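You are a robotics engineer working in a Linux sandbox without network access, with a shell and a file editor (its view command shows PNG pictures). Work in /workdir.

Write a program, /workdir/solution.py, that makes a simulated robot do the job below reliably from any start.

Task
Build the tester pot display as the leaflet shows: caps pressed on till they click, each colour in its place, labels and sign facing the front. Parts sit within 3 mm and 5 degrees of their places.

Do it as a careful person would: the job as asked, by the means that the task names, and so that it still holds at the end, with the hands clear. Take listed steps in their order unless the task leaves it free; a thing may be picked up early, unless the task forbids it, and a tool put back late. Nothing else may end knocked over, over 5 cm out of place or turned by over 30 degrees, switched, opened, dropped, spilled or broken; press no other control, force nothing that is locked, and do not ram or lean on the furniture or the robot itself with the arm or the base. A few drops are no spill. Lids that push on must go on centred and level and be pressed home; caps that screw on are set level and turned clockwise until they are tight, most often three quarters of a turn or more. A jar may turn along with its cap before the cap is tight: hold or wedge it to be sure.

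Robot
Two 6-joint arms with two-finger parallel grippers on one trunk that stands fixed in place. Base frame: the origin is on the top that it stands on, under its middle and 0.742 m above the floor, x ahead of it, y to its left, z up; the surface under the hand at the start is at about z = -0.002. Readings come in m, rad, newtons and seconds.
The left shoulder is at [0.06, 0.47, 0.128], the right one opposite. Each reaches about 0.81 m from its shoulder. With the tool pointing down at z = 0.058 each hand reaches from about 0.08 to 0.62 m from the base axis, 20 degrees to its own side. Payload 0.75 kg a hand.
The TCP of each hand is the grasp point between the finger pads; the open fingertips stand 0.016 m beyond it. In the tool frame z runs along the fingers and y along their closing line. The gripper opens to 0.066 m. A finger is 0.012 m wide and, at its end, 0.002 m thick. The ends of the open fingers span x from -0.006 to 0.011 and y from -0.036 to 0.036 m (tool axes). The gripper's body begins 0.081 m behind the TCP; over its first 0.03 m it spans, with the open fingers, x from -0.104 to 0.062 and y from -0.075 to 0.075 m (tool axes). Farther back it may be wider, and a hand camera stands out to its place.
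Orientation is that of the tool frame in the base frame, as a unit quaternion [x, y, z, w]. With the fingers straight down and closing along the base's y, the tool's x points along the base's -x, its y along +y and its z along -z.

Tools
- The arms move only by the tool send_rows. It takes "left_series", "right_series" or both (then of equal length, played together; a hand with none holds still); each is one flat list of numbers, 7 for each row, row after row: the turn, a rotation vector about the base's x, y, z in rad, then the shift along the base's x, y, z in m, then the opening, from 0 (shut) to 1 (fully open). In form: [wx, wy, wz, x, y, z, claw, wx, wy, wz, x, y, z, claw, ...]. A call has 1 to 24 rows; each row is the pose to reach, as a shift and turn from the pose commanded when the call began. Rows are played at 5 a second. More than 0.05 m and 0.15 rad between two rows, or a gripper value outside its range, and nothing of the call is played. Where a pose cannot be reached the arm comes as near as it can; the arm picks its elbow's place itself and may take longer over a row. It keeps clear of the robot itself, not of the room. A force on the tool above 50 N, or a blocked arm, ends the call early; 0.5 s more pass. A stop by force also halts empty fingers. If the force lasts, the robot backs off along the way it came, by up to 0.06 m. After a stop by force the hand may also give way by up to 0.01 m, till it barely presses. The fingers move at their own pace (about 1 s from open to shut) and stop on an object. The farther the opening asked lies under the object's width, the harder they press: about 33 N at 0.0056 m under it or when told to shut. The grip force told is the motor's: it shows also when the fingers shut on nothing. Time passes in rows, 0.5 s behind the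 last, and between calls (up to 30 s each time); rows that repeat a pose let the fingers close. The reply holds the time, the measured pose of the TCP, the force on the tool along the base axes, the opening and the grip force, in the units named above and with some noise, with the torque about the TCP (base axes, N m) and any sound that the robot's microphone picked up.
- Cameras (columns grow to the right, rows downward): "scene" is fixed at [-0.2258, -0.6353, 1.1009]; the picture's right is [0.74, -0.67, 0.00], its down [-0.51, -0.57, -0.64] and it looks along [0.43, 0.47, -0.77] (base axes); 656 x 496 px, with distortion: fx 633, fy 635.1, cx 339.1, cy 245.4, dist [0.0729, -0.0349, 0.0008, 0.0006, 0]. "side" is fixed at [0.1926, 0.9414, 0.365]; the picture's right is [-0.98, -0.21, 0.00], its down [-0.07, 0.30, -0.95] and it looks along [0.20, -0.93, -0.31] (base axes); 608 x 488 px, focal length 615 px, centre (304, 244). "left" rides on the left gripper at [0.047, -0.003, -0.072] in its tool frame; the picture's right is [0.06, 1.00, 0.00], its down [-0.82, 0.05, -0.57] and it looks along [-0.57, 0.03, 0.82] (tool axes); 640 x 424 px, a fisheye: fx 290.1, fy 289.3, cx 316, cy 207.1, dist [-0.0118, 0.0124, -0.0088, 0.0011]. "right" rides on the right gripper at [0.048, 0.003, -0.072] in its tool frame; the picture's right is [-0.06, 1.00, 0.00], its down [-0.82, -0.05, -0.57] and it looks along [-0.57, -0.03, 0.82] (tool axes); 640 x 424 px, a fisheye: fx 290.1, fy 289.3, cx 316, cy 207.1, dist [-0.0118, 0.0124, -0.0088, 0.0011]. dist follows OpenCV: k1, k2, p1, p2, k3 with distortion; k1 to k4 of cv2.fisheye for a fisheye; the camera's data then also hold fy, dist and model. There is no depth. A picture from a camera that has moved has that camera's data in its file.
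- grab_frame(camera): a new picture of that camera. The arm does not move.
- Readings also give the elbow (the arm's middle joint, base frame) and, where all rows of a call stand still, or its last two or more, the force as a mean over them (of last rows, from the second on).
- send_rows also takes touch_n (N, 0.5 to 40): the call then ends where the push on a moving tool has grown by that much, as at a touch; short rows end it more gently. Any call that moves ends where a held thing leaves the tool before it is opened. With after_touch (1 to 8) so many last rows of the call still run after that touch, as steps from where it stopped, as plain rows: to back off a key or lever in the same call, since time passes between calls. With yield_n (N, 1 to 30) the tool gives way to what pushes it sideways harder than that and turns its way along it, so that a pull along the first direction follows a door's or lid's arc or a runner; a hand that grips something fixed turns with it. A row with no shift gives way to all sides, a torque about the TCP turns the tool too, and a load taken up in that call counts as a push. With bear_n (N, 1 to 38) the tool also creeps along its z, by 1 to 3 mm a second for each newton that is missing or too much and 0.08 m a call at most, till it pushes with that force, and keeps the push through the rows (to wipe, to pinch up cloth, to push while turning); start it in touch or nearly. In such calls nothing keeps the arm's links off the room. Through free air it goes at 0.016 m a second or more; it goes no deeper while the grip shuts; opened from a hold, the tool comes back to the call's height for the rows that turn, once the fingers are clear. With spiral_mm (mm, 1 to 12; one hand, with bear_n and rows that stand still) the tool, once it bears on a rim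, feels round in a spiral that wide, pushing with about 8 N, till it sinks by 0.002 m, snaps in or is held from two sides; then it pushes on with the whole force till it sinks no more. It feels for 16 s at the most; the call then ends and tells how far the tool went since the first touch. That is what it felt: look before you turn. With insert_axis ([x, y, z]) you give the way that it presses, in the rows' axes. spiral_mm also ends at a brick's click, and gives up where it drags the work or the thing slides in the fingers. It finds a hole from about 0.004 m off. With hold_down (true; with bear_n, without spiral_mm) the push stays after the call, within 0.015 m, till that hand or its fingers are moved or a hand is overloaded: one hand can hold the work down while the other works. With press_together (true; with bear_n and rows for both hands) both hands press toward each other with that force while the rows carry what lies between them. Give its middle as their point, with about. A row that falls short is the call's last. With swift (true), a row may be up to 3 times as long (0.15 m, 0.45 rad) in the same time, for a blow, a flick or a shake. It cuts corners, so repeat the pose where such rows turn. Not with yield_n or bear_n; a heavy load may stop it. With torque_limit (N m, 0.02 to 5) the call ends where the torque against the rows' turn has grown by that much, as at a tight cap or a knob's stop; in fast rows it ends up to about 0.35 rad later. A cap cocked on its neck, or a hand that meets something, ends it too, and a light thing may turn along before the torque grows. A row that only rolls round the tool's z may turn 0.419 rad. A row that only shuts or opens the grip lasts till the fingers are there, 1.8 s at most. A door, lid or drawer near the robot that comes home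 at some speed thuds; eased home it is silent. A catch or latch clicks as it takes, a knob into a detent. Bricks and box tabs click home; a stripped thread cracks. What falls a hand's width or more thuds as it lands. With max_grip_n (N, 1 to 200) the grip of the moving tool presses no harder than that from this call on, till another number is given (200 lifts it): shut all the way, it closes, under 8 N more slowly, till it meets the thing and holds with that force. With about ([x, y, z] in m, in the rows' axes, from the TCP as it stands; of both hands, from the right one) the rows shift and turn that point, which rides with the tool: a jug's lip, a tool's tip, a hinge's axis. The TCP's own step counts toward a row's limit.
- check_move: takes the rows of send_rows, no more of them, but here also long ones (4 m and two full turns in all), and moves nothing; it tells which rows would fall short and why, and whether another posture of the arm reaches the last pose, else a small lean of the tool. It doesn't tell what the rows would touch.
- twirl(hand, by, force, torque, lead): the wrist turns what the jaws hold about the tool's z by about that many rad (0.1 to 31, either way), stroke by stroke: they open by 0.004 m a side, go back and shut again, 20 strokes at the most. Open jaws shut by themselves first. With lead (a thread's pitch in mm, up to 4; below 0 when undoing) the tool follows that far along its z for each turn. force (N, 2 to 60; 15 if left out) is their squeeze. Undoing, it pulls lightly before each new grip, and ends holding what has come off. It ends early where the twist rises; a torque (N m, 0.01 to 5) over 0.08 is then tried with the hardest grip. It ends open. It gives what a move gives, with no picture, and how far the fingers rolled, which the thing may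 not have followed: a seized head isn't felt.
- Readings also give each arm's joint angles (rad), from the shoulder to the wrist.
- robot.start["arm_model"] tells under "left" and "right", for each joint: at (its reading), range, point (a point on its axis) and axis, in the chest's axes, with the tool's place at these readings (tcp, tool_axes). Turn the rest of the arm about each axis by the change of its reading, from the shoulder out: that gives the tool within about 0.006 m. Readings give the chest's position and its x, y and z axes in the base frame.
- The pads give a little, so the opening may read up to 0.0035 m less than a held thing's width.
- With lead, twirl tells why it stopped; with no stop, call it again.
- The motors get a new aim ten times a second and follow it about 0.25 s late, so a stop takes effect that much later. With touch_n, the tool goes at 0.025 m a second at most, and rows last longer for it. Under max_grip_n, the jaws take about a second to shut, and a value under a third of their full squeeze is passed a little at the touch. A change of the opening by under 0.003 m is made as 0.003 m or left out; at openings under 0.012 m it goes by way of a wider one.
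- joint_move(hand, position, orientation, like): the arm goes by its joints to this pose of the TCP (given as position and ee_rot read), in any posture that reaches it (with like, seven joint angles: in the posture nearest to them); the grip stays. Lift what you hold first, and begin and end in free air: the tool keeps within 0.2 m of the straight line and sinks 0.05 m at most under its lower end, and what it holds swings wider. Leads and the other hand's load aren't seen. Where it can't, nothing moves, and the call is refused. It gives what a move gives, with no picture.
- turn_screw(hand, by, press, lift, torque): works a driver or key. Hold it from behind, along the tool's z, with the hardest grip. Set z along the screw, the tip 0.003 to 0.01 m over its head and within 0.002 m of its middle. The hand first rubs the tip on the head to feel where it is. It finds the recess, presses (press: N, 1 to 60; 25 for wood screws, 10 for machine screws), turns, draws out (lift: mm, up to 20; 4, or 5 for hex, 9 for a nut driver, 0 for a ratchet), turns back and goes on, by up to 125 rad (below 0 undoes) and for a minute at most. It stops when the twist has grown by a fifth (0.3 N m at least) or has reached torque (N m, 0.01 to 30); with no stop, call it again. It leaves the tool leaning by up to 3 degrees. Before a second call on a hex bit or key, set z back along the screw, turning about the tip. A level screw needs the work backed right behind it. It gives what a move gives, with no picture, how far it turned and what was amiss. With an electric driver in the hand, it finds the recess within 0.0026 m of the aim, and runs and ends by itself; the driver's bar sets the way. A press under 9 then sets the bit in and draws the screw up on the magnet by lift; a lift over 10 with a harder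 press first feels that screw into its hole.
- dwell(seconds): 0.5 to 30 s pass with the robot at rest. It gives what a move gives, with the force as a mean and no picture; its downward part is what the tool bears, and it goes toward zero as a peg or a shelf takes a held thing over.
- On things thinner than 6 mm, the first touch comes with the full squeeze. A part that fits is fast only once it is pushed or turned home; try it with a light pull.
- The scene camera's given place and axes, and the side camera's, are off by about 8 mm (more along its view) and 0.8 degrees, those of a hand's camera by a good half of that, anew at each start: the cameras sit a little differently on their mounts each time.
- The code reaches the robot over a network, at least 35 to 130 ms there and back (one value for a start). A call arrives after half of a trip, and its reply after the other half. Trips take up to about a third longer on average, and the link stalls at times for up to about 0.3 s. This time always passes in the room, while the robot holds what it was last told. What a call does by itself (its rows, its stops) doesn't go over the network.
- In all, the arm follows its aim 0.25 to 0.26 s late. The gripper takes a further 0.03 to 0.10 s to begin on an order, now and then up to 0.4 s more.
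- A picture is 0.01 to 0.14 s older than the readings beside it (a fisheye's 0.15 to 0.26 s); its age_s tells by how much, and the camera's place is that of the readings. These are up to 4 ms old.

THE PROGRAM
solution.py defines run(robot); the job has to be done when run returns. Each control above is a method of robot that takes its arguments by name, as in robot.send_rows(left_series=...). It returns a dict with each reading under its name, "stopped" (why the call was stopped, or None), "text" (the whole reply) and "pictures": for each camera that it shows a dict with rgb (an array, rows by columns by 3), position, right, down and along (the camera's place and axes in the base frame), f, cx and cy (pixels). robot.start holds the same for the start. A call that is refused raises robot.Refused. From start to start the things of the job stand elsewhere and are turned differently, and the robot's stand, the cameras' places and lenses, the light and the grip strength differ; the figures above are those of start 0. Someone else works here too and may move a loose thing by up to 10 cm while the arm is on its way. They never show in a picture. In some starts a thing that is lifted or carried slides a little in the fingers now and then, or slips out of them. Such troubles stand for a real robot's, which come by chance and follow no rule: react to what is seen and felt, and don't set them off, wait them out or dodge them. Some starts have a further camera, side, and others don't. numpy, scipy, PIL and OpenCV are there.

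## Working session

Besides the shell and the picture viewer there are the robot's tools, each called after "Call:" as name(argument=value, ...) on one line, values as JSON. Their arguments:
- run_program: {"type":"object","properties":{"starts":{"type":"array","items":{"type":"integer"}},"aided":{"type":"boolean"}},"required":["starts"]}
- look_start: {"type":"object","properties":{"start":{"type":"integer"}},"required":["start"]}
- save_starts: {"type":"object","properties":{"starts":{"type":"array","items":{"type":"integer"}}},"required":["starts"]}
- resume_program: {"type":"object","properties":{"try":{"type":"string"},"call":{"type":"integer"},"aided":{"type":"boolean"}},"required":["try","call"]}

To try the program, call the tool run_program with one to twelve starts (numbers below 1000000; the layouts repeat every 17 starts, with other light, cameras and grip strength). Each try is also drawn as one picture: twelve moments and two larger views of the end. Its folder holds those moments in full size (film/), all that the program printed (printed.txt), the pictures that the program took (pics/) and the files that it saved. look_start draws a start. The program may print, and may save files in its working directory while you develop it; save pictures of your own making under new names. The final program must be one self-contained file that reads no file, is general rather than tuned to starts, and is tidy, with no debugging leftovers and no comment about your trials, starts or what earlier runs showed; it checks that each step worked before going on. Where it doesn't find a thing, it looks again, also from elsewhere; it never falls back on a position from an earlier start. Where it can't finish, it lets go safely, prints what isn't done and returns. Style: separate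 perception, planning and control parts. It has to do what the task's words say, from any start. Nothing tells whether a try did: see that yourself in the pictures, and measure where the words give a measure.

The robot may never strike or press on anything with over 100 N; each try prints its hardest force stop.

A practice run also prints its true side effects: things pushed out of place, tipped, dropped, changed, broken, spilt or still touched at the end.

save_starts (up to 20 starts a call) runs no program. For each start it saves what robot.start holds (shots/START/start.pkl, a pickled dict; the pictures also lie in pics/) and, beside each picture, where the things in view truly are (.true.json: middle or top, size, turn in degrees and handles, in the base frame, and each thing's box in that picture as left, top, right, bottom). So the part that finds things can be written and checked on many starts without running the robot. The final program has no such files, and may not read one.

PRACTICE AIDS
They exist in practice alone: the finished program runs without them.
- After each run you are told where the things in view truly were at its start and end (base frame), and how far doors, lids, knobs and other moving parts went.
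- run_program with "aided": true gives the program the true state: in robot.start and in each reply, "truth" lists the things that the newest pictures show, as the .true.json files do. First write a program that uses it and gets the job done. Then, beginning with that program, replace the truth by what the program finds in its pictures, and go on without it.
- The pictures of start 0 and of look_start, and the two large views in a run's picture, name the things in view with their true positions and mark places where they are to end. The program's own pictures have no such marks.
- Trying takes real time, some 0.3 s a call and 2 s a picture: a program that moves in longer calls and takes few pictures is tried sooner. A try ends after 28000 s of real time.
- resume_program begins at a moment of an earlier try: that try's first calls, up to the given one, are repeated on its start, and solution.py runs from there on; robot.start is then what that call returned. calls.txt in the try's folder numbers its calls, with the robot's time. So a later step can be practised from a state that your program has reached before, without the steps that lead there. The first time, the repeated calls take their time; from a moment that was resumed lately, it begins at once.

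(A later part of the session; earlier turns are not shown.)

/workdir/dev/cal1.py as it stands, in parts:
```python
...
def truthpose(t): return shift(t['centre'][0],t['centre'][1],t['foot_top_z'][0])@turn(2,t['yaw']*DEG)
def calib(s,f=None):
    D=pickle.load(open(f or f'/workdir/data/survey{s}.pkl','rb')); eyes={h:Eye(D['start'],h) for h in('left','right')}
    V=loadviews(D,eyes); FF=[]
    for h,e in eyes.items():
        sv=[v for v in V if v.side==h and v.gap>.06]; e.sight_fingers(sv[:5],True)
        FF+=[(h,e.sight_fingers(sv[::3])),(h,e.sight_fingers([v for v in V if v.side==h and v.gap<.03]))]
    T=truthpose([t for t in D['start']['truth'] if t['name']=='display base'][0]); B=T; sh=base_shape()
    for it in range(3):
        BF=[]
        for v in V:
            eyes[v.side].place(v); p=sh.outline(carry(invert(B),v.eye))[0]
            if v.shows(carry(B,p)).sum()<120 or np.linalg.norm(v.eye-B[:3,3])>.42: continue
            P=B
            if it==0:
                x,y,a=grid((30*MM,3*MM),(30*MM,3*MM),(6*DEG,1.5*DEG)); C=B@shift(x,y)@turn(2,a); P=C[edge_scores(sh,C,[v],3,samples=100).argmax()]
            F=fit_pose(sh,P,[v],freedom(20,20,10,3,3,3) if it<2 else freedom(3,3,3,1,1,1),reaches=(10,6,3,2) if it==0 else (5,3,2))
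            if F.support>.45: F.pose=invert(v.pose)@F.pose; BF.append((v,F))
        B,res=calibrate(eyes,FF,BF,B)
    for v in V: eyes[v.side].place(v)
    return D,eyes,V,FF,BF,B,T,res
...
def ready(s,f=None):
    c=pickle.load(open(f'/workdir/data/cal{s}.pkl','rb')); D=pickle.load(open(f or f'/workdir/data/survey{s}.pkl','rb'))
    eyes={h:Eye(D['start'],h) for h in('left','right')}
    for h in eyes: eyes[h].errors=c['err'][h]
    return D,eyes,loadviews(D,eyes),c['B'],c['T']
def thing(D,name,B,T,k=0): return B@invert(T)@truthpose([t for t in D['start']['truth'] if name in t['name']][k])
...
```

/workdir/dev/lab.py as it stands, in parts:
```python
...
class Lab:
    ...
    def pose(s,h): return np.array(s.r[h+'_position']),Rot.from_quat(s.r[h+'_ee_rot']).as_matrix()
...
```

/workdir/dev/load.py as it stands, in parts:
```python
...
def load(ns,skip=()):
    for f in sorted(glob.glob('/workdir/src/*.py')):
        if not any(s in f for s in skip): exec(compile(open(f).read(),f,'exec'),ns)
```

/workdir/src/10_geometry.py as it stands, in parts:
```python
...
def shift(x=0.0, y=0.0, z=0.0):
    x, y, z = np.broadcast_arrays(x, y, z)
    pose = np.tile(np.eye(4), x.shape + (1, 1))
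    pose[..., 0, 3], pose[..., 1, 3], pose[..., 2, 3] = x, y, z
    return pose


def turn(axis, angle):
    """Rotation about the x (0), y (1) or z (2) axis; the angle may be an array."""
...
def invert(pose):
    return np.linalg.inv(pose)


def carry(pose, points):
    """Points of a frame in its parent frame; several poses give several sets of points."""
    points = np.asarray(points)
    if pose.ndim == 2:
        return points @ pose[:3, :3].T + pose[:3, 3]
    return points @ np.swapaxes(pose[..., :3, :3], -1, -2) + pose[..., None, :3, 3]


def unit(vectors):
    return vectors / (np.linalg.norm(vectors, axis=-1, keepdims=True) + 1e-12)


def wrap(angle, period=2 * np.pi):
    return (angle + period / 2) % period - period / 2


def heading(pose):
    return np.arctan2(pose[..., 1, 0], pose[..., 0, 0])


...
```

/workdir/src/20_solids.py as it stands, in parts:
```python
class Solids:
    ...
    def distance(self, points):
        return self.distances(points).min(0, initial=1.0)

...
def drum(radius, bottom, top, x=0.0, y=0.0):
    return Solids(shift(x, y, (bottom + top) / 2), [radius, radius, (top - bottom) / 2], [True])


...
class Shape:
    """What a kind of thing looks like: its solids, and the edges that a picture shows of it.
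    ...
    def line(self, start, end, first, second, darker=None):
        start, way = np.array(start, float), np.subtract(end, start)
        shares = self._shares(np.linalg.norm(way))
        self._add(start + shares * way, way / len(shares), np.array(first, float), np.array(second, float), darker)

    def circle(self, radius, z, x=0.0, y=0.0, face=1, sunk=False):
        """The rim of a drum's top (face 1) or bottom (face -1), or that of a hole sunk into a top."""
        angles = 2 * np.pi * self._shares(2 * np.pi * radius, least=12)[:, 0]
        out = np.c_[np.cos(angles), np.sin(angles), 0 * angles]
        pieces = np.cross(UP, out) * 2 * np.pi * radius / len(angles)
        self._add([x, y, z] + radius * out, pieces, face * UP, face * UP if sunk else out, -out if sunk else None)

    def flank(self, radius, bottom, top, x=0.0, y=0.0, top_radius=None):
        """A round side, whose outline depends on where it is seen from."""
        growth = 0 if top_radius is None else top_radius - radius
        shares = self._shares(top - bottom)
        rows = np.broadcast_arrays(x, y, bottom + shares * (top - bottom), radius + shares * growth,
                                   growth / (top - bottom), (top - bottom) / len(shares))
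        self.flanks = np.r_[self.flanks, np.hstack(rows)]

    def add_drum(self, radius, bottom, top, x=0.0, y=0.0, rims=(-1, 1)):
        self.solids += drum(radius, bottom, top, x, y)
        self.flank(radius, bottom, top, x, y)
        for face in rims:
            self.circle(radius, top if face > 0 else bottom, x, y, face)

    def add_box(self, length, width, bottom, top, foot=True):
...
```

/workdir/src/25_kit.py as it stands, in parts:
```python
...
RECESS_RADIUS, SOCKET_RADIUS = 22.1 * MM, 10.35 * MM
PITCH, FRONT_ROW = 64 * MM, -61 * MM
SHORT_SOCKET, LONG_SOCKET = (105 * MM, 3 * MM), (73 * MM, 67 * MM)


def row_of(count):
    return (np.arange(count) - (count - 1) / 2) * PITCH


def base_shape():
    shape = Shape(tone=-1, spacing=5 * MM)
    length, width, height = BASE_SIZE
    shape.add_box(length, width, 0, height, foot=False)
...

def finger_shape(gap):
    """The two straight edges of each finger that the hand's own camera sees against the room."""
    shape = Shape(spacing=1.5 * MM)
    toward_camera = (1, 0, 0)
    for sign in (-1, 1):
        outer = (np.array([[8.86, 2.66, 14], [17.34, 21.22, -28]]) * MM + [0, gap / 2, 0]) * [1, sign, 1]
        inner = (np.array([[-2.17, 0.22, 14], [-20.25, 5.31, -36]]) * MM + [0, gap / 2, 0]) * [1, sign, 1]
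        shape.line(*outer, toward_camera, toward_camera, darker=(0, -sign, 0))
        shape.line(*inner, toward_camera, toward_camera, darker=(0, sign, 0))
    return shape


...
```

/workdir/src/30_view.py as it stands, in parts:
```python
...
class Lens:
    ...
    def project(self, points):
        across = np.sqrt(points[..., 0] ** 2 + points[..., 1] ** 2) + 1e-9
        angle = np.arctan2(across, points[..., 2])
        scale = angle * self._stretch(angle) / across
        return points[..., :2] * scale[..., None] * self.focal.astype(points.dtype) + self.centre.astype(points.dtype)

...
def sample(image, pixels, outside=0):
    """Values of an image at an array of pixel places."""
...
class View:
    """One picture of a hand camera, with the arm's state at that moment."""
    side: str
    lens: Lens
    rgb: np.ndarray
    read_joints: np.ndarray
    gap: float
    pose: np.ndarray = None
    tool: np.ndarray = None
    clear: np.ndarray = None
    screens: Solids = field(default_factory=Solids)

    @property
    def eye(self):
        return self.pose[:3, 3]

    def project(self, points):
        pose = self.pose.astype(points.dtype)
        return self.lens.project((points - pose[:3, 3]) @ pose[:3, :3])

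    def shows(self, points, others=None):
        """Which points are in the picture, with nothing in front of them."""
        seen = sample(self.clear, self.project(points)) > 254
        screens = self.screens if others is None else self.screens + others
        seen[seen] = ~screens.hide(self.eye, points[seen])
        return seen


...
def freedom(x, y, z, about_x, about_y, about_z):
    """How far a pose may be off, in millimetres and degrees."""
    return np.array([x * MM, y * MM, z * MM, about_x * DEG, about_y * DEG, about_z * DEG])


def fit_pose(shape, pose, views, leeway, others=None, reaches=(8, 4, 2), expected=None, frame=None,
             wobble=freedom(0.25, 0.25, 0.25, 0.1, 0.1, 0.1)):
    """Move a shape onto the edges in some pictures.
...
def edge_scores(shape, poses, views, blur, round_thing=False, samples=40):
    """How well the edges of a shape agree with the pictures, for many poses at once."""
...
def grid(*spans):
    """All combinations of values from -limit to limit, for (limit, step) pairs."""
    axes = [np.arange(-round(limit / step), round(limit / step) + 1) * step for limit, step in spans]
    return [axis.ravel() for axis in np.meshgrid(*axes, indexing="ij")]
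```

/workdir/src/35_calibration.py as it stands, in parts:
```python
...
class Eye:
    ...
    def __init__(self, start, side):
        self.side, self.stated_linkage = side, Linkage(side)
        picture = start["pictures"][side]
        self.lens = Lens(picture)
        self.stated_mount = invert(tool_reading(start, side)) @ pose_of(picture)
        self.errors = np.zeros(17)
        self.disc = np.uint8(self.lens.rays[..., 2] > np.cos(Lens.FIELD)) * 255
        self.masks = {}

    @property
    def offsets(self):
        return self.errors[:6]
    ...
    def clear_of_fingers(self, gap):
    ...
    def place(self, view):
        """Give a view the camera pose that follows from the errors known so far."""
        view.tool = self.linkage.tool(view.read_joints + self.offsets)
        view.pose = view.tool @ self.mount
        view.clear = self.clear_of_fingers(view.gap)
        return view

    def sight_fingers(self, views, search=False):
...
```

View /workdir/view/a.png

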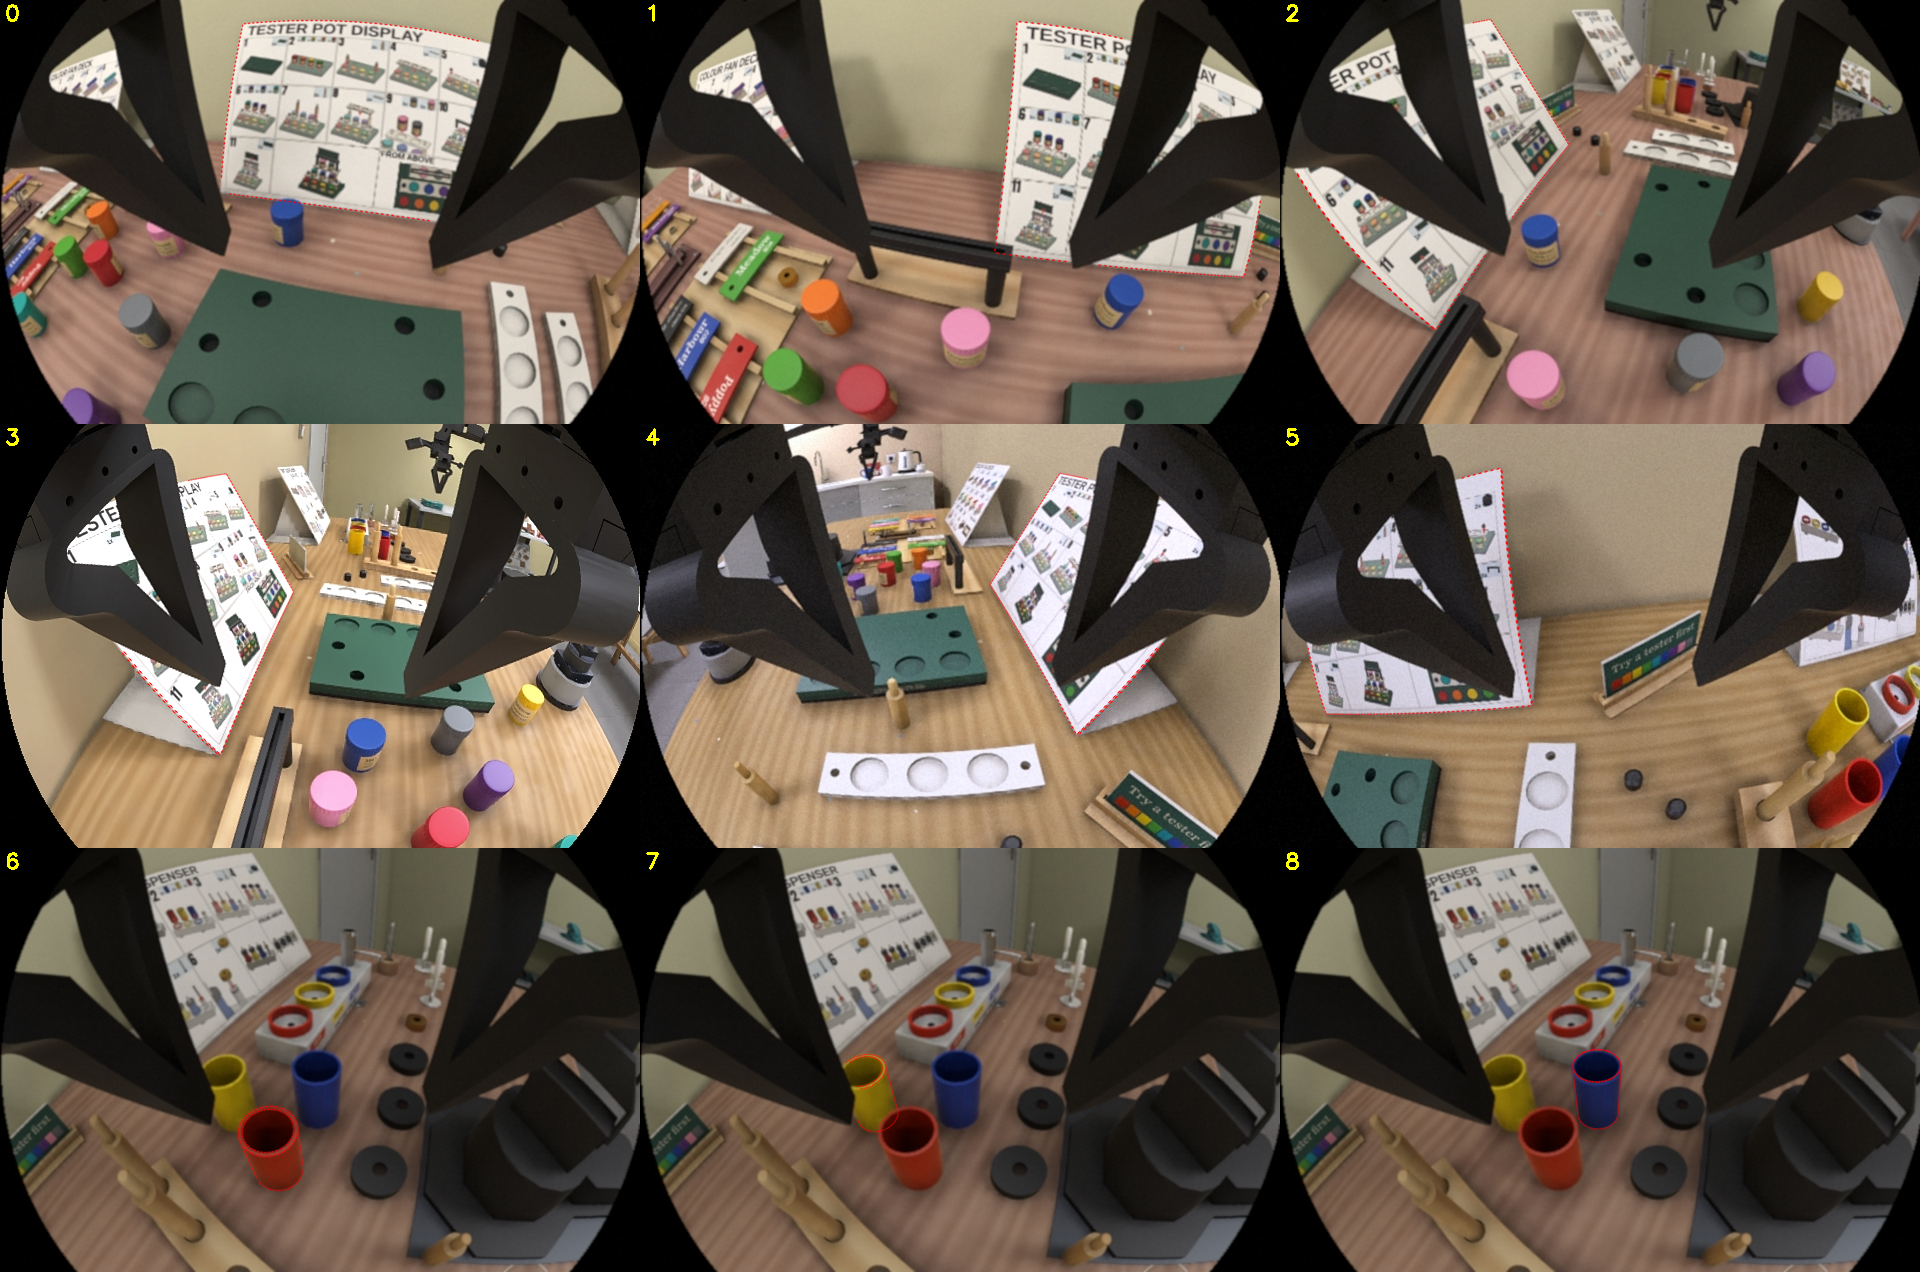

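```bash
cd /workdir && python - <<'E'
s=open('src/25_kit.py').read()
new='''

def pot_shape(with_label=False):
    shape = Shape(spacing=3 * MM)
    shape.add_drum(POT_RADIUS, 0, 38 * MM, rims=())
    shape.add_drum(21 * MM, 38 * MM, POT_HEIGHT - MM, rims=())
    shape.circle(20.6 * MM, POT_HEIGHT)
    shape.circle(POT_RADIUS - 0.2 * MM, 1.8 * MM, face=-1)
    if with_label:
        for side in (-1, 1):
            out = np.array([side * np.sin(LABEL_ANGLE), -np.cos(LABEL_ANGLE), 0])
            shape.line(*(POT_RADIUS * out + z * UP for z in LABEL_HEIGHTS), out, out)
    return shape


def post_shape(height):
    shape, shoulder = Shape(spacing=3 * MM), height - PEG_LENGTH
    shape.add_drum(POST_RADIUS, 0, shoulder, rims=(1,))
    shape.circle(POST_RADIUS - 0.2 * MM, 1.5 * MM, face=-1)
    shape.add_drum(5 * MM, shoulder, height - 4 * MM, rims=())
    shape.flank(5 * MM, height - 4 * MM, height, top_radius=3.6 * MM)
    shape.circle(3.6 * MM, height)
    shape.solids += drum(3.6 * MM, shoulder, height)
    return shape


def cap_shape():
    shape = Shape(tone=-1, spacing=2 * MM)
    shape.add_drum(CAP_RADIUS, 0, 15.8 * MM)
    shape.solids += drum(5.5 * MM, 0, CAP_HEIGHT)
    return shape


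def shelf_shape(recesses, hole):
    shape = Shape(tone=1, spacing=5 * MM)
    shape.add_box(2 * hole + 32 * MM, SHELF_WIDTH, 0, SHELF_THICKNESS)
    for x in row_of(recesses):
        shape.circle(RECESS_RADIUS, SHELF_THICKNESS, x, sunk=True)
    for x in (-hole, hole):
        shape.circle(5.5 * MM, SHELF_THICKNESS, x, sunk=True)
    return shape


def arch_shape():
    shape = Shape(tone=-1, spacing=4 * MM)
    shape.add_box(169 * MM, ARCH_WIDTH, 63.3 * MM, ARCH_HEIGHT)
    for side in (-1, 1):
        shape.add_drum(9.1 * MM, 0, 63.3 * MM, side * LONG_SOCKET[0], rims=(-1,))
        ends = [(x, side * 2.6 * MM, ARCH_HEIGHT) for x in (-77 * MM, 77 * MM)]
        shape.line(*ends, UP, UP, darker=(0, -side, 0))
    return shape


def sign_shape():
    shape, front = Shape(spacing=5 * MM), (0, -1, 0)
    length, thickness, height = SIGN_SIZE
    shape.add_box(length, thickness, 0, height)
    for x, side in itertools.product(SWATCHES, (-1, 1)):
        low, high = ((x + side * 6.8 * MM, -thickness / 2, z) for z in (17.5 * MM, 34.5 * MM))
        shape.line(low, high, front, front)
    for z in (17.5 * MM, 34.5 * MM):
        shape.line((SWATCHES[0], -thickness / 2, z), (SWATCHES[-1], -thickness / 2, z), front, front)
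    return shape


def rack_shape():
    shape = Shape(spacing=5 * MM)
    shape.add_box(236 * MM, 50 * MM, 0, RACK_HEIGHT)
    for x in RACK_HOLES:
        shape.circle(11.6 * MM, RACK_HEIGHT, x, sunk=True)
    return shape


def cup_shape():
    shape = Shape(spacing=4 * MM)
    shape.add_drum(25 * MM, 0, 75 * MM)
    shape.circle(21.6 * MM, 75 * MM, sunk=True)
    return shape


def leaflet_shape():
    shape = Shape(tone=1, spacing=10 * MM)
    shape.add_box(420 * MM, 4 * MM, 0, 301 * MM)
    return shape


def finger_shape(gap):'''
s=s.replace("\n\ndef finger_shape(gap):",new,1)
s=s.replace("""LONG_SOCKET = (105 * MM, 3 * MM), (73 * MM, 67 * MM)
""","""LONG_SOCKET = (105 * MM, 3 * MM), (73 * MM, 67 * MM)
POT_RADIUS, POT_HEIGHT = 20.3 * MM, 52 * MM
LABEL_ANGLE, LABEL_HEIGHTS = 65 * DEG, (9 * MM, 36 * MM)
POST_RADIUS, SHORT_POST, LONG_POST, PEG_LENGTH = 10 * MM, 77 * MM, 132 * MM, 22 * MM
CAP_RADIUS, CAP_HEIGHT = 9.2 * MM, 18 * MM
SHELF_WIDTH, SHELF_THICKNESS = 54 * MM, 10 * MM
ARCH_WIDTH, ARCH_HEIGHT = 18.8 * MM, 80 * MM
SIGN_SIZE, SWATCHES = (152 * MM, 4 * MM, 70 * MM), np.arange(-4, 5) * 15.2 * MM
RACK_HEIGHT, RACK_HOLES = 21 * MM, np.array([-90, -30, 30, 90]) * MM
""")
open('src/25_kit.py','w').write(s)
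E
cd dev && export OMP_NUM_THREADS=1 && cat > col1.py <<'E'
from cal1 import *
np.set_printoptions(precision=0)
def med(V,P,pts,n=None):
    X=carry(P,np.array(pts,float)); out=[]
    for v in V:
        if np.linalg.norm(v.eye-P[:3,3])>.42: continue
        if n is not None and unit(v.eye-X[0])@(P[:3,:3]@n)<.3: continue
        ok=v.shows(X); out+=list(sample(v.rgb,v.project(X[ok])))
    return np.median(out,0) if out else np.zeros(3)
R={}
for s in range(17):
    D,eyes,V,B,T=ready(s); r={}
    for h in('left','right'):
        W=[v for v in V if v.side==h]; px=np.concatenate([v.rgb[::4,::4][v.clear[::4,::4]>0] for v in W]).astype(float)
        ok=(px.max(1)<250)&(px.min(1)>.75*px.max(1)); px2=px[ok]; o=px2.min(1)>np.percentile(px2.min(1),85); w=np.median(px2[o],0)
        r[h,'white']=w; r[h,'table']=np.median(px,0); r[h,'base']=med(W,B,[[0,0,.026],[.03,0,.026],[-.03,.02,.026]])
        r[h,'shelf']=med(W,thing(D,'long shelf',B,T),[[.032,0,.01],[-.032,0,.01]])
        r[h,'post']=med(W,thing(D,'long post',B,T),[[0,0,.06],[0,0,.09]])
        r[h,'arch']=med(W,thing(D,'arch',B,T),[[0,0,.072],[0.03,0,.072]])
        r[h,'sign']=med(W,thing(D,'header',B,T),[[0,0,.04],[0.03,0,.04]],np.array([0,-1,0]))
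        for c in 'red orange yellow green teal blue purple'.split():
            try: r[h,c]=med(W,thing(D,c,B,T),[[0,0,.052],[.005,0,.052]])
            except IndexError: r[h,c]=np.zeros(3)
    R[s]=r
    f=lambda h,ks:' '.join('%s %3d,%3d,%3d'%(k[:2],*r[h,k]) for k in ks.split())
    print('%2d'%s,f('left','white table base arch red orange yellow green teal blue purple')); print('  ',f('right','white table base shelf post sign'))
pickle.dump(R,open('/workdir/data/col.pkl','wb'))
E
python col1.py
```

```text
 0 wh 230,223,213 ta 142,114, 98 ba  64, 88, 73 ar  45, 42, 40 re 194, 60, 66 or 243,125, 50 ye 228,188, 48 gr 100,167, 73 te  74,183,173 bl  51, 82,159 pu 125, 92,156
   wh 205,200,191 ta 127,103, 86 ba  60, 80, 71 sh 206,202,191 po 123, 94, 57 si  35, 53, 45
 1 wh 228,222,194 ta 150,127, 82 ba  70, 99, 80 ar  53, 51, 46 re 204, 69, 50 or 232,130, 37 ye 228,201, 53 gr 103,179, 80 te  51,157,149 bl  60, 84,158 pu 122, 78,137
   wh 234,202,189 ta 157,115, 81 ba  68, 84, 72 sh 237,205,192 po 146, 93, 50 si  37, 51, 35
 2 wh 233,237,215 ta 160,140,115 ba  79,116, 90 ar  58, 56, 51 re 197, 74, 67 or 218,142, 58 ye 232,230, 95 gr  99,175, 70 te  76,174,157 bl  66, 97,166 pu 128, 88,154
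   wh 215,223,204 ta 154,148,126 ba  81,123,106 sh 249,255,254 po 137,120, 73 si   0,  0,  0
 3 wh 234,234,212 ta 153,141, 98 ba  79,104, 86 ar  56, 56, 48 re 213, 75, 63 or 236,142, 60 ye 249,226, 63 gr 119,191, 87 te  71,176,164 bl  65, 92,169 pu 124, 86,144
   wh 225,232,218 ta 136,129, 89 ba  70,101, 86 sh 233,242,227 po 139,110, 63 si  39, 67, 50
 4 wh 207,207,194 ta 129,113, 80 ba  61, 89, 77 ar  43, 44, 42 re 167, 64, 46 or 202,125, 42 ye 209,194, 63 gr  88,155, 76 te  63,139,145 bl  55, 72,138 pu 109, 75,135
   wh 209,206,199 ta 134,113, 84 ba  64, 89, 78 sh 222,220,213 po 136,109, 70 si   0,  0,  0
 5 wh 234,229,226 ta 175,147,115 ba  90,127,113 ar  72, 69, 71 re 235, 79, 95 or 249,153, 85 ye 255,234, 81 gr 127,205, 95 te  73,187,181 bl  78,115,202 pu 128, 86,181
   wh 229,224,237 ta 163,136,111 ba  85,116,112 sh 241,239,254 po 153,115, 68 si  52, 70, 64
 6 wh 241,223,216 ta 159,131, 91 ba  80,106, 90 ar  59, 49, 49 re 216, 60, 61 or 254,137, 58 ye 243,213, 88 gr 113,177, 80 te  60,169,163 bl  65, 91,177 pu 134, 85,157
   wh 238,236,213 ta 157,139, 91 ba  80,113, 89 sh 234,234,213 po 156,117, 73 si  39, 58, 41
 7 wh 238,227,212 ta 147,120, 85 ba  80,106, 91 ar  60, 56, 55 re 211, 58, 54 or 244,121, 37 ye 243,204, 42 gr  98,174, 65 te  43,160,154 bl  60, 87,173 pu 113, 64,142
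   wh 204,206,176 ta 121,103, 65 ba  55, 80, 62 sh 200,204,173 po 107, 81, 41 si  28, 48, 31
 8 wh 197,193,197 ta 108, 87, 77 ba  60, 86, 79 ar  40, 36, 37 re 170, 52, 35 or 198,107, 15 ye 194,172, 26 gr  72,141, 61 te  58,143,164 bl  44, 65,158 pu 108, 67,145
   wh 187,183,179 ta  97, 78, 65 ba  52, 72, 65 sh 188,184,180 po 100, 79, 53 si  20, 36, 32
 9 wh 212,203,184 ta 172,158,112 ba  88,124,109 ar  65, 65, 62 re 234, 80, 78 or 254,153, 50 ye 255,251, 71 gr 114,207, 87 te  67,204,195 bl  64,104,203 pu 136, 92,179
   wh 208,205,216 ta 135,121, 94 ba  60, 84, 83 sh 204,203,214 po 113, 90, 60 si  33, 52, 48
10 wh 230,220,202 ta 134,110, 79 ba  69, 91, 75 ar  47, 41, 38 re 217, 59, 58 or 253,131, 39 ye 241,212, 61 gr 103,180, 63 te  68,184,169 bl  54, 86,167 pu 129, 79,152
   wh 236,239,223 ta 148,132, 96 ba  84,113, 96 sh 249,254,239 po 156,126, 68 si  48, 70, 55
11 wh 176,177,160 ta 111, 95, 63 ba  44, 70, 55 ar  29, 30, 29 re 147, 46, 34 or 176, 93, 19 ye 173,153, 26 gr  61,125, 43 te  38,112,107 bl  36, 59,123 pu  81, 51,102
   wh 209,205,194 ta 130,106, 77 ba  54, 82, 65 sh 208,204,192 po 116, 85, 50 si   0,  0,  0
12 wh 240,225,226 ta 171,144,104 ba  89,119,101 ar  73, 65, 64 re 245, 77, 72 or 254,152, 67 ye 254,229, 78 gr 120,201, 79 te 118,200,203 bl  79,107,210 pu 150, 93,183
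   wh 241,239,223 ta 167,148, 99 ba  92,124, 99 sh 238,238,227 po 171,127, 77 si  53, 82, 61
13 wh 200,182,168 ta 120, 93, 77 ba  60, 78, 68 ar  46, 41, 40 re 183, 51, 38 or 207,103, 22 ye 201,163, 22 gr  80,143, 56 te  51,128,131 bl  51, 66,137 pu 113, 71,121
   wh 230,227,193 ta 132,106, 82 ba  68, 95, 74 sh 236,233,195 po 137, 99, 49 si  41, 62, 41
14 wh 193,198,174 ta 123,109, 81 ba  55, 84, 62 ar  38, 38, 33 re 160, 51, 53 or 191,109, 52 ye 202,182, 64 gr  84,145, 57 te  52,134,115 bl  44, 73,122 pu  98, 69,123
   wh 237,222,218 ta 156,126,103 ba  75,105, 93 sh 232,218,211 po 172,123, 72 si   0,  0,  0
15 wh 223,229,219 ta 138,119,100 ba  77,113, 96 ar  53, 55, 52 re 197, 71, 60 or 231,148, 58 ye 222,216, 66 gr 106,180, 92 te 106,191,189 bl  65, 93,173 pu 132, 96,165
   wh 223,234,212 ta 142,121, 97 ba  73,114, 89 sh 230,245,222 po 150,119, 66 si  41, 75, 53
16 wh 203,206,188 ta 113, 99, 75 ba  59, 88, 70 ar  44, 43, 39 re 180, 56, 51 or 211,115, 36 ye 219,197, 45 gr  87,161, 65 te  64,162,150 bl  54, 82,151 pu 122, 92,149
   wh 212,204,185 ta 116, 97, 74 ba  62, 86, 68 sh 233,225,206 po 124, 94, 59 si  29, 47, 35
```

```bash
cd /workdir/dev && export OMP_NUM_THREADS=1 && cat > col2.py <<'E'
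from cal1 import *
R=pickle.load(open('/workdir/data/col.pkl','rb'))
for h,ks in(('left','table base arch red orange yellow green teal blue purple'),('right','shelf post sign')):
    for k in ks.split():
        a=np.array([R[s][h,k]/R[s][h,'white'] for s in R if R[s][h,k].sum()>0]); f=np.log(a+.1); l=f.mean(1); print(k,np.median(a,0),'lum sd %.2f'%l.std(),'chroma sd',(f-l[:,None]).std(0))
for s in range(17):
    D=pickle.load(open(f'/workdir/data/survey{s}.pkl','rb')); t0=D['start']['truth']
    for i,P in enumerate(D['shots']):
        for t in P['truth'] or []:
            d=min([np.linalg.norm(np.subtract(t['centre'],u['centre'])) for u in t0 if u['name']==t['name']]+[9])
            if .003<d<9 and not 'post' in t['name']: print(s,i,t['name'],d)
print(t0[0], D['shots'][0]['truth'] is None)
E
python col2.py | tail -30
```

```text
table [0.63 0.55 0.46] lum sd 0.09 chroma sd [0.02 0.03 0.04]
base [0.31 0.45 0.41] lum sd 0.10 chroma sd [0.02 0.01 0.02]
arch [0.23 0.23 0.23] lum sd 0.12 chroma sd [0.02 0.01 0.02]
red [0.89 0.28 0.28] lum sd 0.09 chroma sd [0.05 0.05 0.08]
orange [1.04 0.6  0.23] lum sd 0.11 chroma sd [0.09 0.06 0.15]
yellow [1.01 0.95 0.3 ] lum sd 0.11 chroma sd [0.09 0.07 0.15]
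green [0.44 0.79 0.35] lum sd 0.09 chroma sd [0.03 0.04 0.04]
teal [0.3  0.75 0.78] lum sd 0.11 chroma sd [0.1  0.05 0.06]
blue [0.27 0.39 0.81] lum sd 0.09 chroma sd [0.04 0.02 0.05]
purple [0.55 0.37 0.73] lum sd 0.08 chroma sd [0.02 0.03 0.03]
shelf [1.01 1.01 1.02] lum sd 0.04 chroma sd [0.01 0.01 0.01]
post [0.62 0.47 0.3 ] lum sd 0.08 chroma sd [0.03 0.02 0.04]
sign [0.17 0.27 0.22] lum sd 0.11 chroma sd [0.03 0.02 0.03]
{'name': 'display base', 'centre': [0.364, 0.039, 0.012], 'size': [0.27, 0.186, 0.026], 'yaw': -174.0, 'tilt': 0, 'foot_top_z': [-0.001, 0.025]} False
```

```bash
cd /workdir && cat > src/27_kinds.py <<'E'


@dataclass(eq=False)
class Kind:
    """A kind of thing. Its colours, as shares of white, show at its probe points from any side.

    `period` is the turn about z after which it looks the same (0 if it is round), and `rests` are
    its poses when it rests on a level top, the upright one first.
    """
    name: str
    shape: Shape
    colours: list
    probes: np.ndarray
    period: float
    rests: list = field(default_factory=lambda: [np.eye(4)])

    def __post_init__(self):
        self.probes = np.array(self.probes, float).reshape(-1, 3)
        self.corners = self.shape.edges[:, 0]
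        self.middle = (self.corners.min(0) + self.corners.max(0)) / 2
        self.reach = np.linalg.norm(self.corners - self.middle, axis=1).max()
        self.height = self.corners[:, 2].max()


def lattice(xs, ys, zs):
    return np.array(list(itertools.product(xs, ys, zs))) * MM


def on_side(half_width):
    return [shift(z=half_width) @ turn(0, sign * np.pi / 2) for sign in (1, -1)]


def upside_down(height):
    return shift(z=height) @ turn(0, np.pi)


WHITE, BLACK, WOOD = (1.0, 1.0, 1.0), (0.2, 0.2, 0.2), (0.66, 0.51, 0.33)
PAINTS = {"red": (0.89, 0.28, 0.28), "orange": (1.04, 0.6, 0.23), "yellow": (1.01, 0.95, 0.3),
          "green": (0.44, 0.79, 0.35), "teal": (0.3, 0.75, 0.78), "blue": (0.27, 0.39, 0.81),
          "purple": (0.55, 0.37, 0.73), "pink": (1.08, 0.72, 0.92), "grey": (0.5, 0.52, 0.54)}

BASE = Kind("base", base_shape(), [(0.31, 0.45, 0.41)], lattice((-125, -60, 0, 60, 125), (-85, -25, 30, 85), [26]),
            2 * np.pi)
POT = Kind("pot", pot_shape(), list(PAINTS.values()), lattice([0], [0], [47]), 0,
           [np.eye(4), on_side(21 * MM)[0], upside_down(POT_HEIGHT)])
LABELLED_POT = pot_shape(with_label=True)
POSTS = {name: Kind(name, post_shape(height), [WOOD], lattice([0], [0], np.linspace(15, height / MM - 25, 3)), 0,
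                    [np.eye(4), on_side(POST_RADIUS)[0]])
         for name, height in (("short post", SHORT_POST), ("long post", LONG_POST))}
CAP = Kind("cap", cap_shape(), [BLACK], lattice([0], [0], [9]), 0,
           [np.eye(4), on_side(CAP_RADIUS)[0], upside_down(CAP_HEIGHT)])
SHELVES = {name: Kind(name, shelf_shape(count, hole), [WHITE],
                      lattice(np.linspace(-hole, hole, 5) / MM * 1.1, (-20, 20), [10]), np.pi,
                      [np.eye(4), upside_down(SHELF_THICKNESS)])
           for name, count, hole in (("long shelf", 3, SHORT_SOCKET[0]), ("short shelf", 2, LONG_SOCKET[0]))}
ARCH = Kind("arch", arch_shape(), [BLACK], np.r_[lattice((-70, -25, 25, 70), [0], [72]), lattice((-73, 73), [0], [30])],
            np.pi, [np.eye(4), on_side(ARCH_WIDTH / 2)[0], upside_down(ARCH_HEIGHT)])
SIGN = Kind("sign", sign_shape(), [(0.17, 0.27, 0.22), (0.8, 0.8, 0.8)], lattice((-60, -20, 20, 60), [0], (39, 64)),
            2 * np.pi, [np.eye(4), *on_side(SIGN_SIZE[1] / 2)])
RACK = Kind("rack", rack_shape(), [(0.85, 0.72, 0.55)], lattice((-110, -60, 0, 60, 110), (-17, 17), [21]), np.pi)
CUP = Kind("cup", cup_shape(), [(0.65, 0.17, 0.12), (0.8, 0.72, 0.1), (0.15, 0.2, 0.55)], lattice([0], [0], [30]), 0)
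LEAFLET = Kind("leaflet", leaflet_shape(), [WHITE], lattice((-195, -100, 0, 100, 195), [0], (15, 150)), 2 * np.pi,
               [shift(z=4 * MM) @ turn(0, -30 * DEG)])
E
python - <<'E'
s=open('/workdir/src/30_view.py').read()
s=s.replace("""    clear: np.ndarray = None
    screens""","""    clear: np.ndarray = None
    white: np.ndarray = None
    screens""")
s=s.replace("""    def shows(self, points, others=None):""","""    def colours(self, points):
        \"\"\"The colours seen at some points, as shares of white.\"\"\"
        return sample(self.rgb, self.project(points)) / self.white

    def shows(self, points, others=None):""")
open('/workdir/src/30_view.py','w').write(s)
s=open('/workdir/src/35_calibration.py').read()
s=s.replace("""        self.masks = {}

    @property""","""        self.masks = {}
        self.white = np.full(3, 220, np.float32)

    @property""",1)
s=s.replace("""        view.clear = self.clear_of_fingers(view.gap)
        return view
""","""        view.clear, view.white = self.clear_of_fingers(view.gap), self.white
        return view

    def balance(self, views):
        \"\"\"Take the lightest of the nearly colourless pixels for white.\"\"\"
        pixels = np.concatenate([view.rgb[::4, ::4][view.clear[::4, ::4] > 0] for view in views])
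        pixels = pixels[(pixels.max(1) < 250) & (pixels.min(1) > 0.75 * pixels.max(1))]
        self.white = np.median(pixels[pixels.min(1) >= np.percentile(pixels.min(1), 85)], 0).astype(np.float32)
""")
open('/workdir/src/35_calibration.py','w').write(s)
E
cat > src/40_search.py <<'E'


# ======================================================================================
# Perception: finding things
# ======================================================================================

def likeness(colours, wanted):
    """From 0 to 1: how much each colour is like each wanted one, in hue more than in lightness."""
    colours, wanted = colours + np.float32(0.1), np.array(wanted, np.float32) + np.float32(0.1)
    norms, wanted_norms = np.linalg.norm(colours, axis=-1, keepdims=True), np.linalg.norm(wanted, axis=1)
    tolerance = 0.055 + 0.25 * np.arccos(np.minimum(wanted.sum(1) / wanted_norms / np.sqrt(3), 1))
    hue = 1 - colours @ wanted.T / (norms * wanted_norms)
    return np.exp(-hue / tolerance ** 2 - (np.log(norms / wanted_norms) / 0.55) ** 2)


def colour_agreement(points, views, wanted):
    """For each point and wanted colour, how well the pictures agree that it has this colour."""
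    points = points.astype(np.float32)
    total, count = np.zeros((len(points), len(wanted))), np.full((len(points), 1), 0.3)
    for view in views:
        near = np.flatnonzero(((points - view.eye) ** 2).sum(1) < 0.55 ** 2)
        near = near[sample(view.clear, view.project(points[near])) > 254]
        total[near] += likeness(view.colours(points[near]), wanted)
        count[near] += 1
    return total / count


class Area:
    """A rectangle of the table in which to search."""

    def __init__(self, x, y, half_x, half_y=None):
        self.centre, self.half = np.array([x, y]), np.array([half_x, half_y or half_x])

    def spots(self, step, margin=0.0):
        """A grid over the area, and its shape."""
        counts = np.round((self.half + margin) / step).astype(int)
        return self.centre + np.stack(grid(*((count * step, step) for count in counts)), 1), 2 * counts + 1


WORKSPACE = Area(0.39, 0.0, 0.39, 0.68)


def colour_search(kind, rest, views, area, step, taken, count):
    """The poses, for one way of resting, at which the colours fit a kind best."""
    probes = carry(rest, kind.probes)
    middle = np.r_[probes[:, :2].mean(0), 0]
    probes -= middle
    spots, size = area.spots(step, margin=np.linalg.norm(probes[:, :2], axis=1).max())
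    maps = {}
    for level in np.unique(np.round(probes[:, 2], 3)):
        agreement = colour_agreement(np.c_[spots, np.full(len(spots), level)], views, kind.colours).max(1)
        maps[level] = agreement.reshape(size).astype(np.float32)
    upright = abs(rest[2, 2]) > 0.999
    period = kind.period if upright else 2 * np.pi
    yaws = np.linspace(0, period, max(1, int(period * kind.reach / step / 1.5)), endpoint=False)
    inside = (np.abs(spots - area.centre) <= area.half + step / 2).all(1)
    poses, scores = [], []
    for yaw in yaws:
        score = sum(cv2.warpAffine(maps[np.round(z, 3)], np.array([[1, 0, -y / step], [0, 1, -x / step]]), size[::-1])
                    for x, y, z in carry(turn(2, yaw), probes)).ravel() * inside / len(probes)
        best = np.argsort(-score)[:max(4 * count // len(yaws), 20)]
        poses.append(shift(*spots[best].T) @ turn(2, yaw) @ shift(*-middle) @ rest)
        scores.append(score[best])
    poses, scores = np.concatenate(poses), np.concatenate(scores)
    keep = np.flatnonzero(scores > 0.15)
    keep = keep[taken.distance(carry(poses[keep], kind.middle[None])[:, 0]) > 0]
    keep = keep[np.argsort(-scores[keep])[:count]]
    return poses[keep], scores[keep]


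def views_of(kind, pose, views, most=8):
    """The nearest of the views that show a fair part of a thing."""
    points = carry(pose, kind.corners[::len(kind.corners) // 12 + 1])
    good = [view for view in views if (sample(view.clear, view.project(points)) > 254).mean() > 0.25]
    return sorted(good, key=lambda view: np.linalg.norm(view.eye - points.mean(0)))[:most]


def level_frame(kind, pose):
    return shift(*carry(pose, kind.middle))


def search(kind, rests, views, area, others, leeway, tries):
    """Fits of a kind at the likeliest places, each with a score from 0 to 1, the best first."""
    step = np.clip(kind.reach / 5, 2.5 * MM, 4 * MM) if kind.reach < 0.2 else 8 * MM
    poses, scores = [], []
    for rest in rests:
        placed, hues = colour_search(kind, rest, views, area, step, others, count=4000)
        round_thing = kind.period == 0 and abs(rest[2, 2]) > 0.999
        poses.append(placed)
        scores.append(edge_scores(kind.shape, placed, views, 2.5, round_thing) * np.sqrt(hues))
    poses, scores = np.concatenate(poses), np.concatenate(scores)
    middles, found = carry(poses, kind.middle[None])[:, 0], []
    while len(found) < tries and scores.max(initial=0) > 0.04:
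        best = scores.argmax()
        alike = np.abs(wrap(heading(poses) - heading(poses[best]), kind.period or 2 * np.pi)) < 0.5
        scores[(np.linalg.norm(middles - middles[best], axis=1) < 18 * MM) & (alike | (kind.period == 0))] = 0
        close = views_of(kind, poses[best], views)
        fit = fit_pose(kind.shape, poses[best], close, leeway, others, frame=level_frame(kind, poses[best]))
        hue = colour_agreement(carry(fit.pose, kind.probes), close, kind.colours).max(1).mean()
        found.append((fit.support * min(1, 0.4 + 1.2 * hue), fit))
    return sorted(found, key=lambda each: -each[0])
E
cd dev && export OMP_NUM_THREADS=1 && cat > det1.py <<'E'
from cal1 import *
def prep(s):
    D,eyes,V,B,T=ready(s)
    for h,e in eyes.items(): e.balance([v for v in V if v.side==h])
    for v in V: eyes[v.side].place(v)
    return D,eyes,V,B,T
if __name__=='__main__':
  for s in map(int,sys.argv[1:]):
    D,eyes,V,B,T=prep(s); V=[v for v in V if v.tag!='finger']; z=B[2,3]
    others=BASE.shape.solids.at(B); print('== start',s)
    for kind,lift,n,nm in [(LEAFLET,0,1,''),(POT,0,9,'pot'),(CUP,0,3,''),(RACK,0,1,''),(POSTS['long post'],.005,2,'long post'),(SHELVES['long shelf'],0,1,'long shelf'),(SHELVES['short shelf'],0,1,'short shelf'),(ARCH,.008,1,'arch'),(SIGN,.005,1,'header'),(CAP,0,2,''),(POSTS['short post'],0,2,'short post')]:
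        t0=time.time(); F=search(kind,[shift(z=z+lift)@kind.rests[0]],V,WORKSPACE,others,freedom(10,10,1.5,.5,.5,10),n+3); out=[]; k=0
        tr=[B@invert(T)@truthpose(t) for t in D['start']['truth'] if nm and nm in t['name']]
        for sc,f in F:
            if others.distance(carry(f.pose,kind.middle[None]))[0]<.003: continue
            k+=1
            d=min([np.linalg.norm(f.pose[:3,3]-t[:3,3]) for t in tr]+[.099])*1000
            out.append('%.2f'%sc+('(%.0f)'%d if nm else ''))
            if k<=n: others+=kind.shape.solids.at(f.pose)
            if k==n: out.append('|')
        print('  %-12s %.1fs'%(kind.name,time.time()-t0),' '.join(out))
E
python det1.py 0 1 2
```

```text
== start 0
  leaflet      1.4s 0.90 | 0.52 0.37
  pot          1.7s 0.90(1) 0.90(1) 0.88(1) 0.88(2) 0.86(2) 0.84(99) 0.83(0) 0.83(99) 0.82(1) | 0.24(99) 0.17(99)
  cup          1.6s 0.79 0.76 0.67 |
  rack         1.7s 0.73 |
  long post    1.9s 0.59(1) 0.58(1) | 0.38(99) 0.28(21) 0.26(99)
  long shelf   2.0s 0.85(1) |
  short shelf  2.0s 0.76(1) | 0.66(99) 0.00(99)
  arch         2.2s 0.82(0) | 0.22(99) 0.19(99) 0.15(99)
  sign         2.3s 0.74(2) | 0.55(99) 0.49(99)
  cap          1.8s 0.88 0.86 | 0.38 0.34 0.28
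  short post   1.9s 0.81(2) 0.71(1) | 0.25(99) 0.25(99) 0.21(99)
== start 1
  leaflet      1.6s 0.91 |
  pot          1.8s 0.92(1) 0.90(1) 0.87(2) 0.87(2) 0.87(81) 0.86(2) 0.86(75) 0.82(2) 0.82(1) | 0.53(99) 0.36(99)
  cup          1.7s 0.79 0.75 0.72 |
  rack         1.8s 0.69 | 0.25 0.24 0.13
  long post    1.9s 0.65(2) 0.65(2) | 0.32(20) 0.32(99) 0.26(21)
  long shelf   2.1s 0.84(1) |
  short shelf  2.0s 0.79(2) | 0.74(99) 0.73(99) 0.67(99)
  arch         1.9s 0.23(99) | 0.23(99) 0.18(99)
  sign         2.3s 0.77(2) | 0.00(99)
  cap          1.8s 0.91 0.87 | 0.41 0.38 0.34
  short post   2.0s 0.72(2) 0.70(2) | 0.29(24) 0.24(55) 0.23(99)
== start 2
  leaflet      1.6s 0.93 | 0.48 0.43
  pot          1.8s 0.92(1) 0.89(3) 0.89(2) 0.88(2) 0.88(99) 0.88(3) 0.87(1) 0.87(2) 0.78(70) | 0.45(99) 0.43(99) 0.39(99)
  cup          1.6s 0.83 0.78 0.67 |
  rack         2.0s 0.79 |
  long post    1.9s 0.77(3) 0.72(3) | 0.50(99) 0.42(99) 0.31(24)
  long shelf   2.1s 0.80(1) |
  short shelf  1.9s 0.85(99) | 0.83(99) 0.80(2) 0.76(99)
  arch         2.1s 0.88(2) | 0.28(99) 0.20(99) 0.20(99)
  sign         2.1s 0.69(99) |
  cap          1.8s 0.87 0.84 | 0.47 0.46 0.38
  short post   1.8s 0.83(1) 0.81(4) | 0.39(99)
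```

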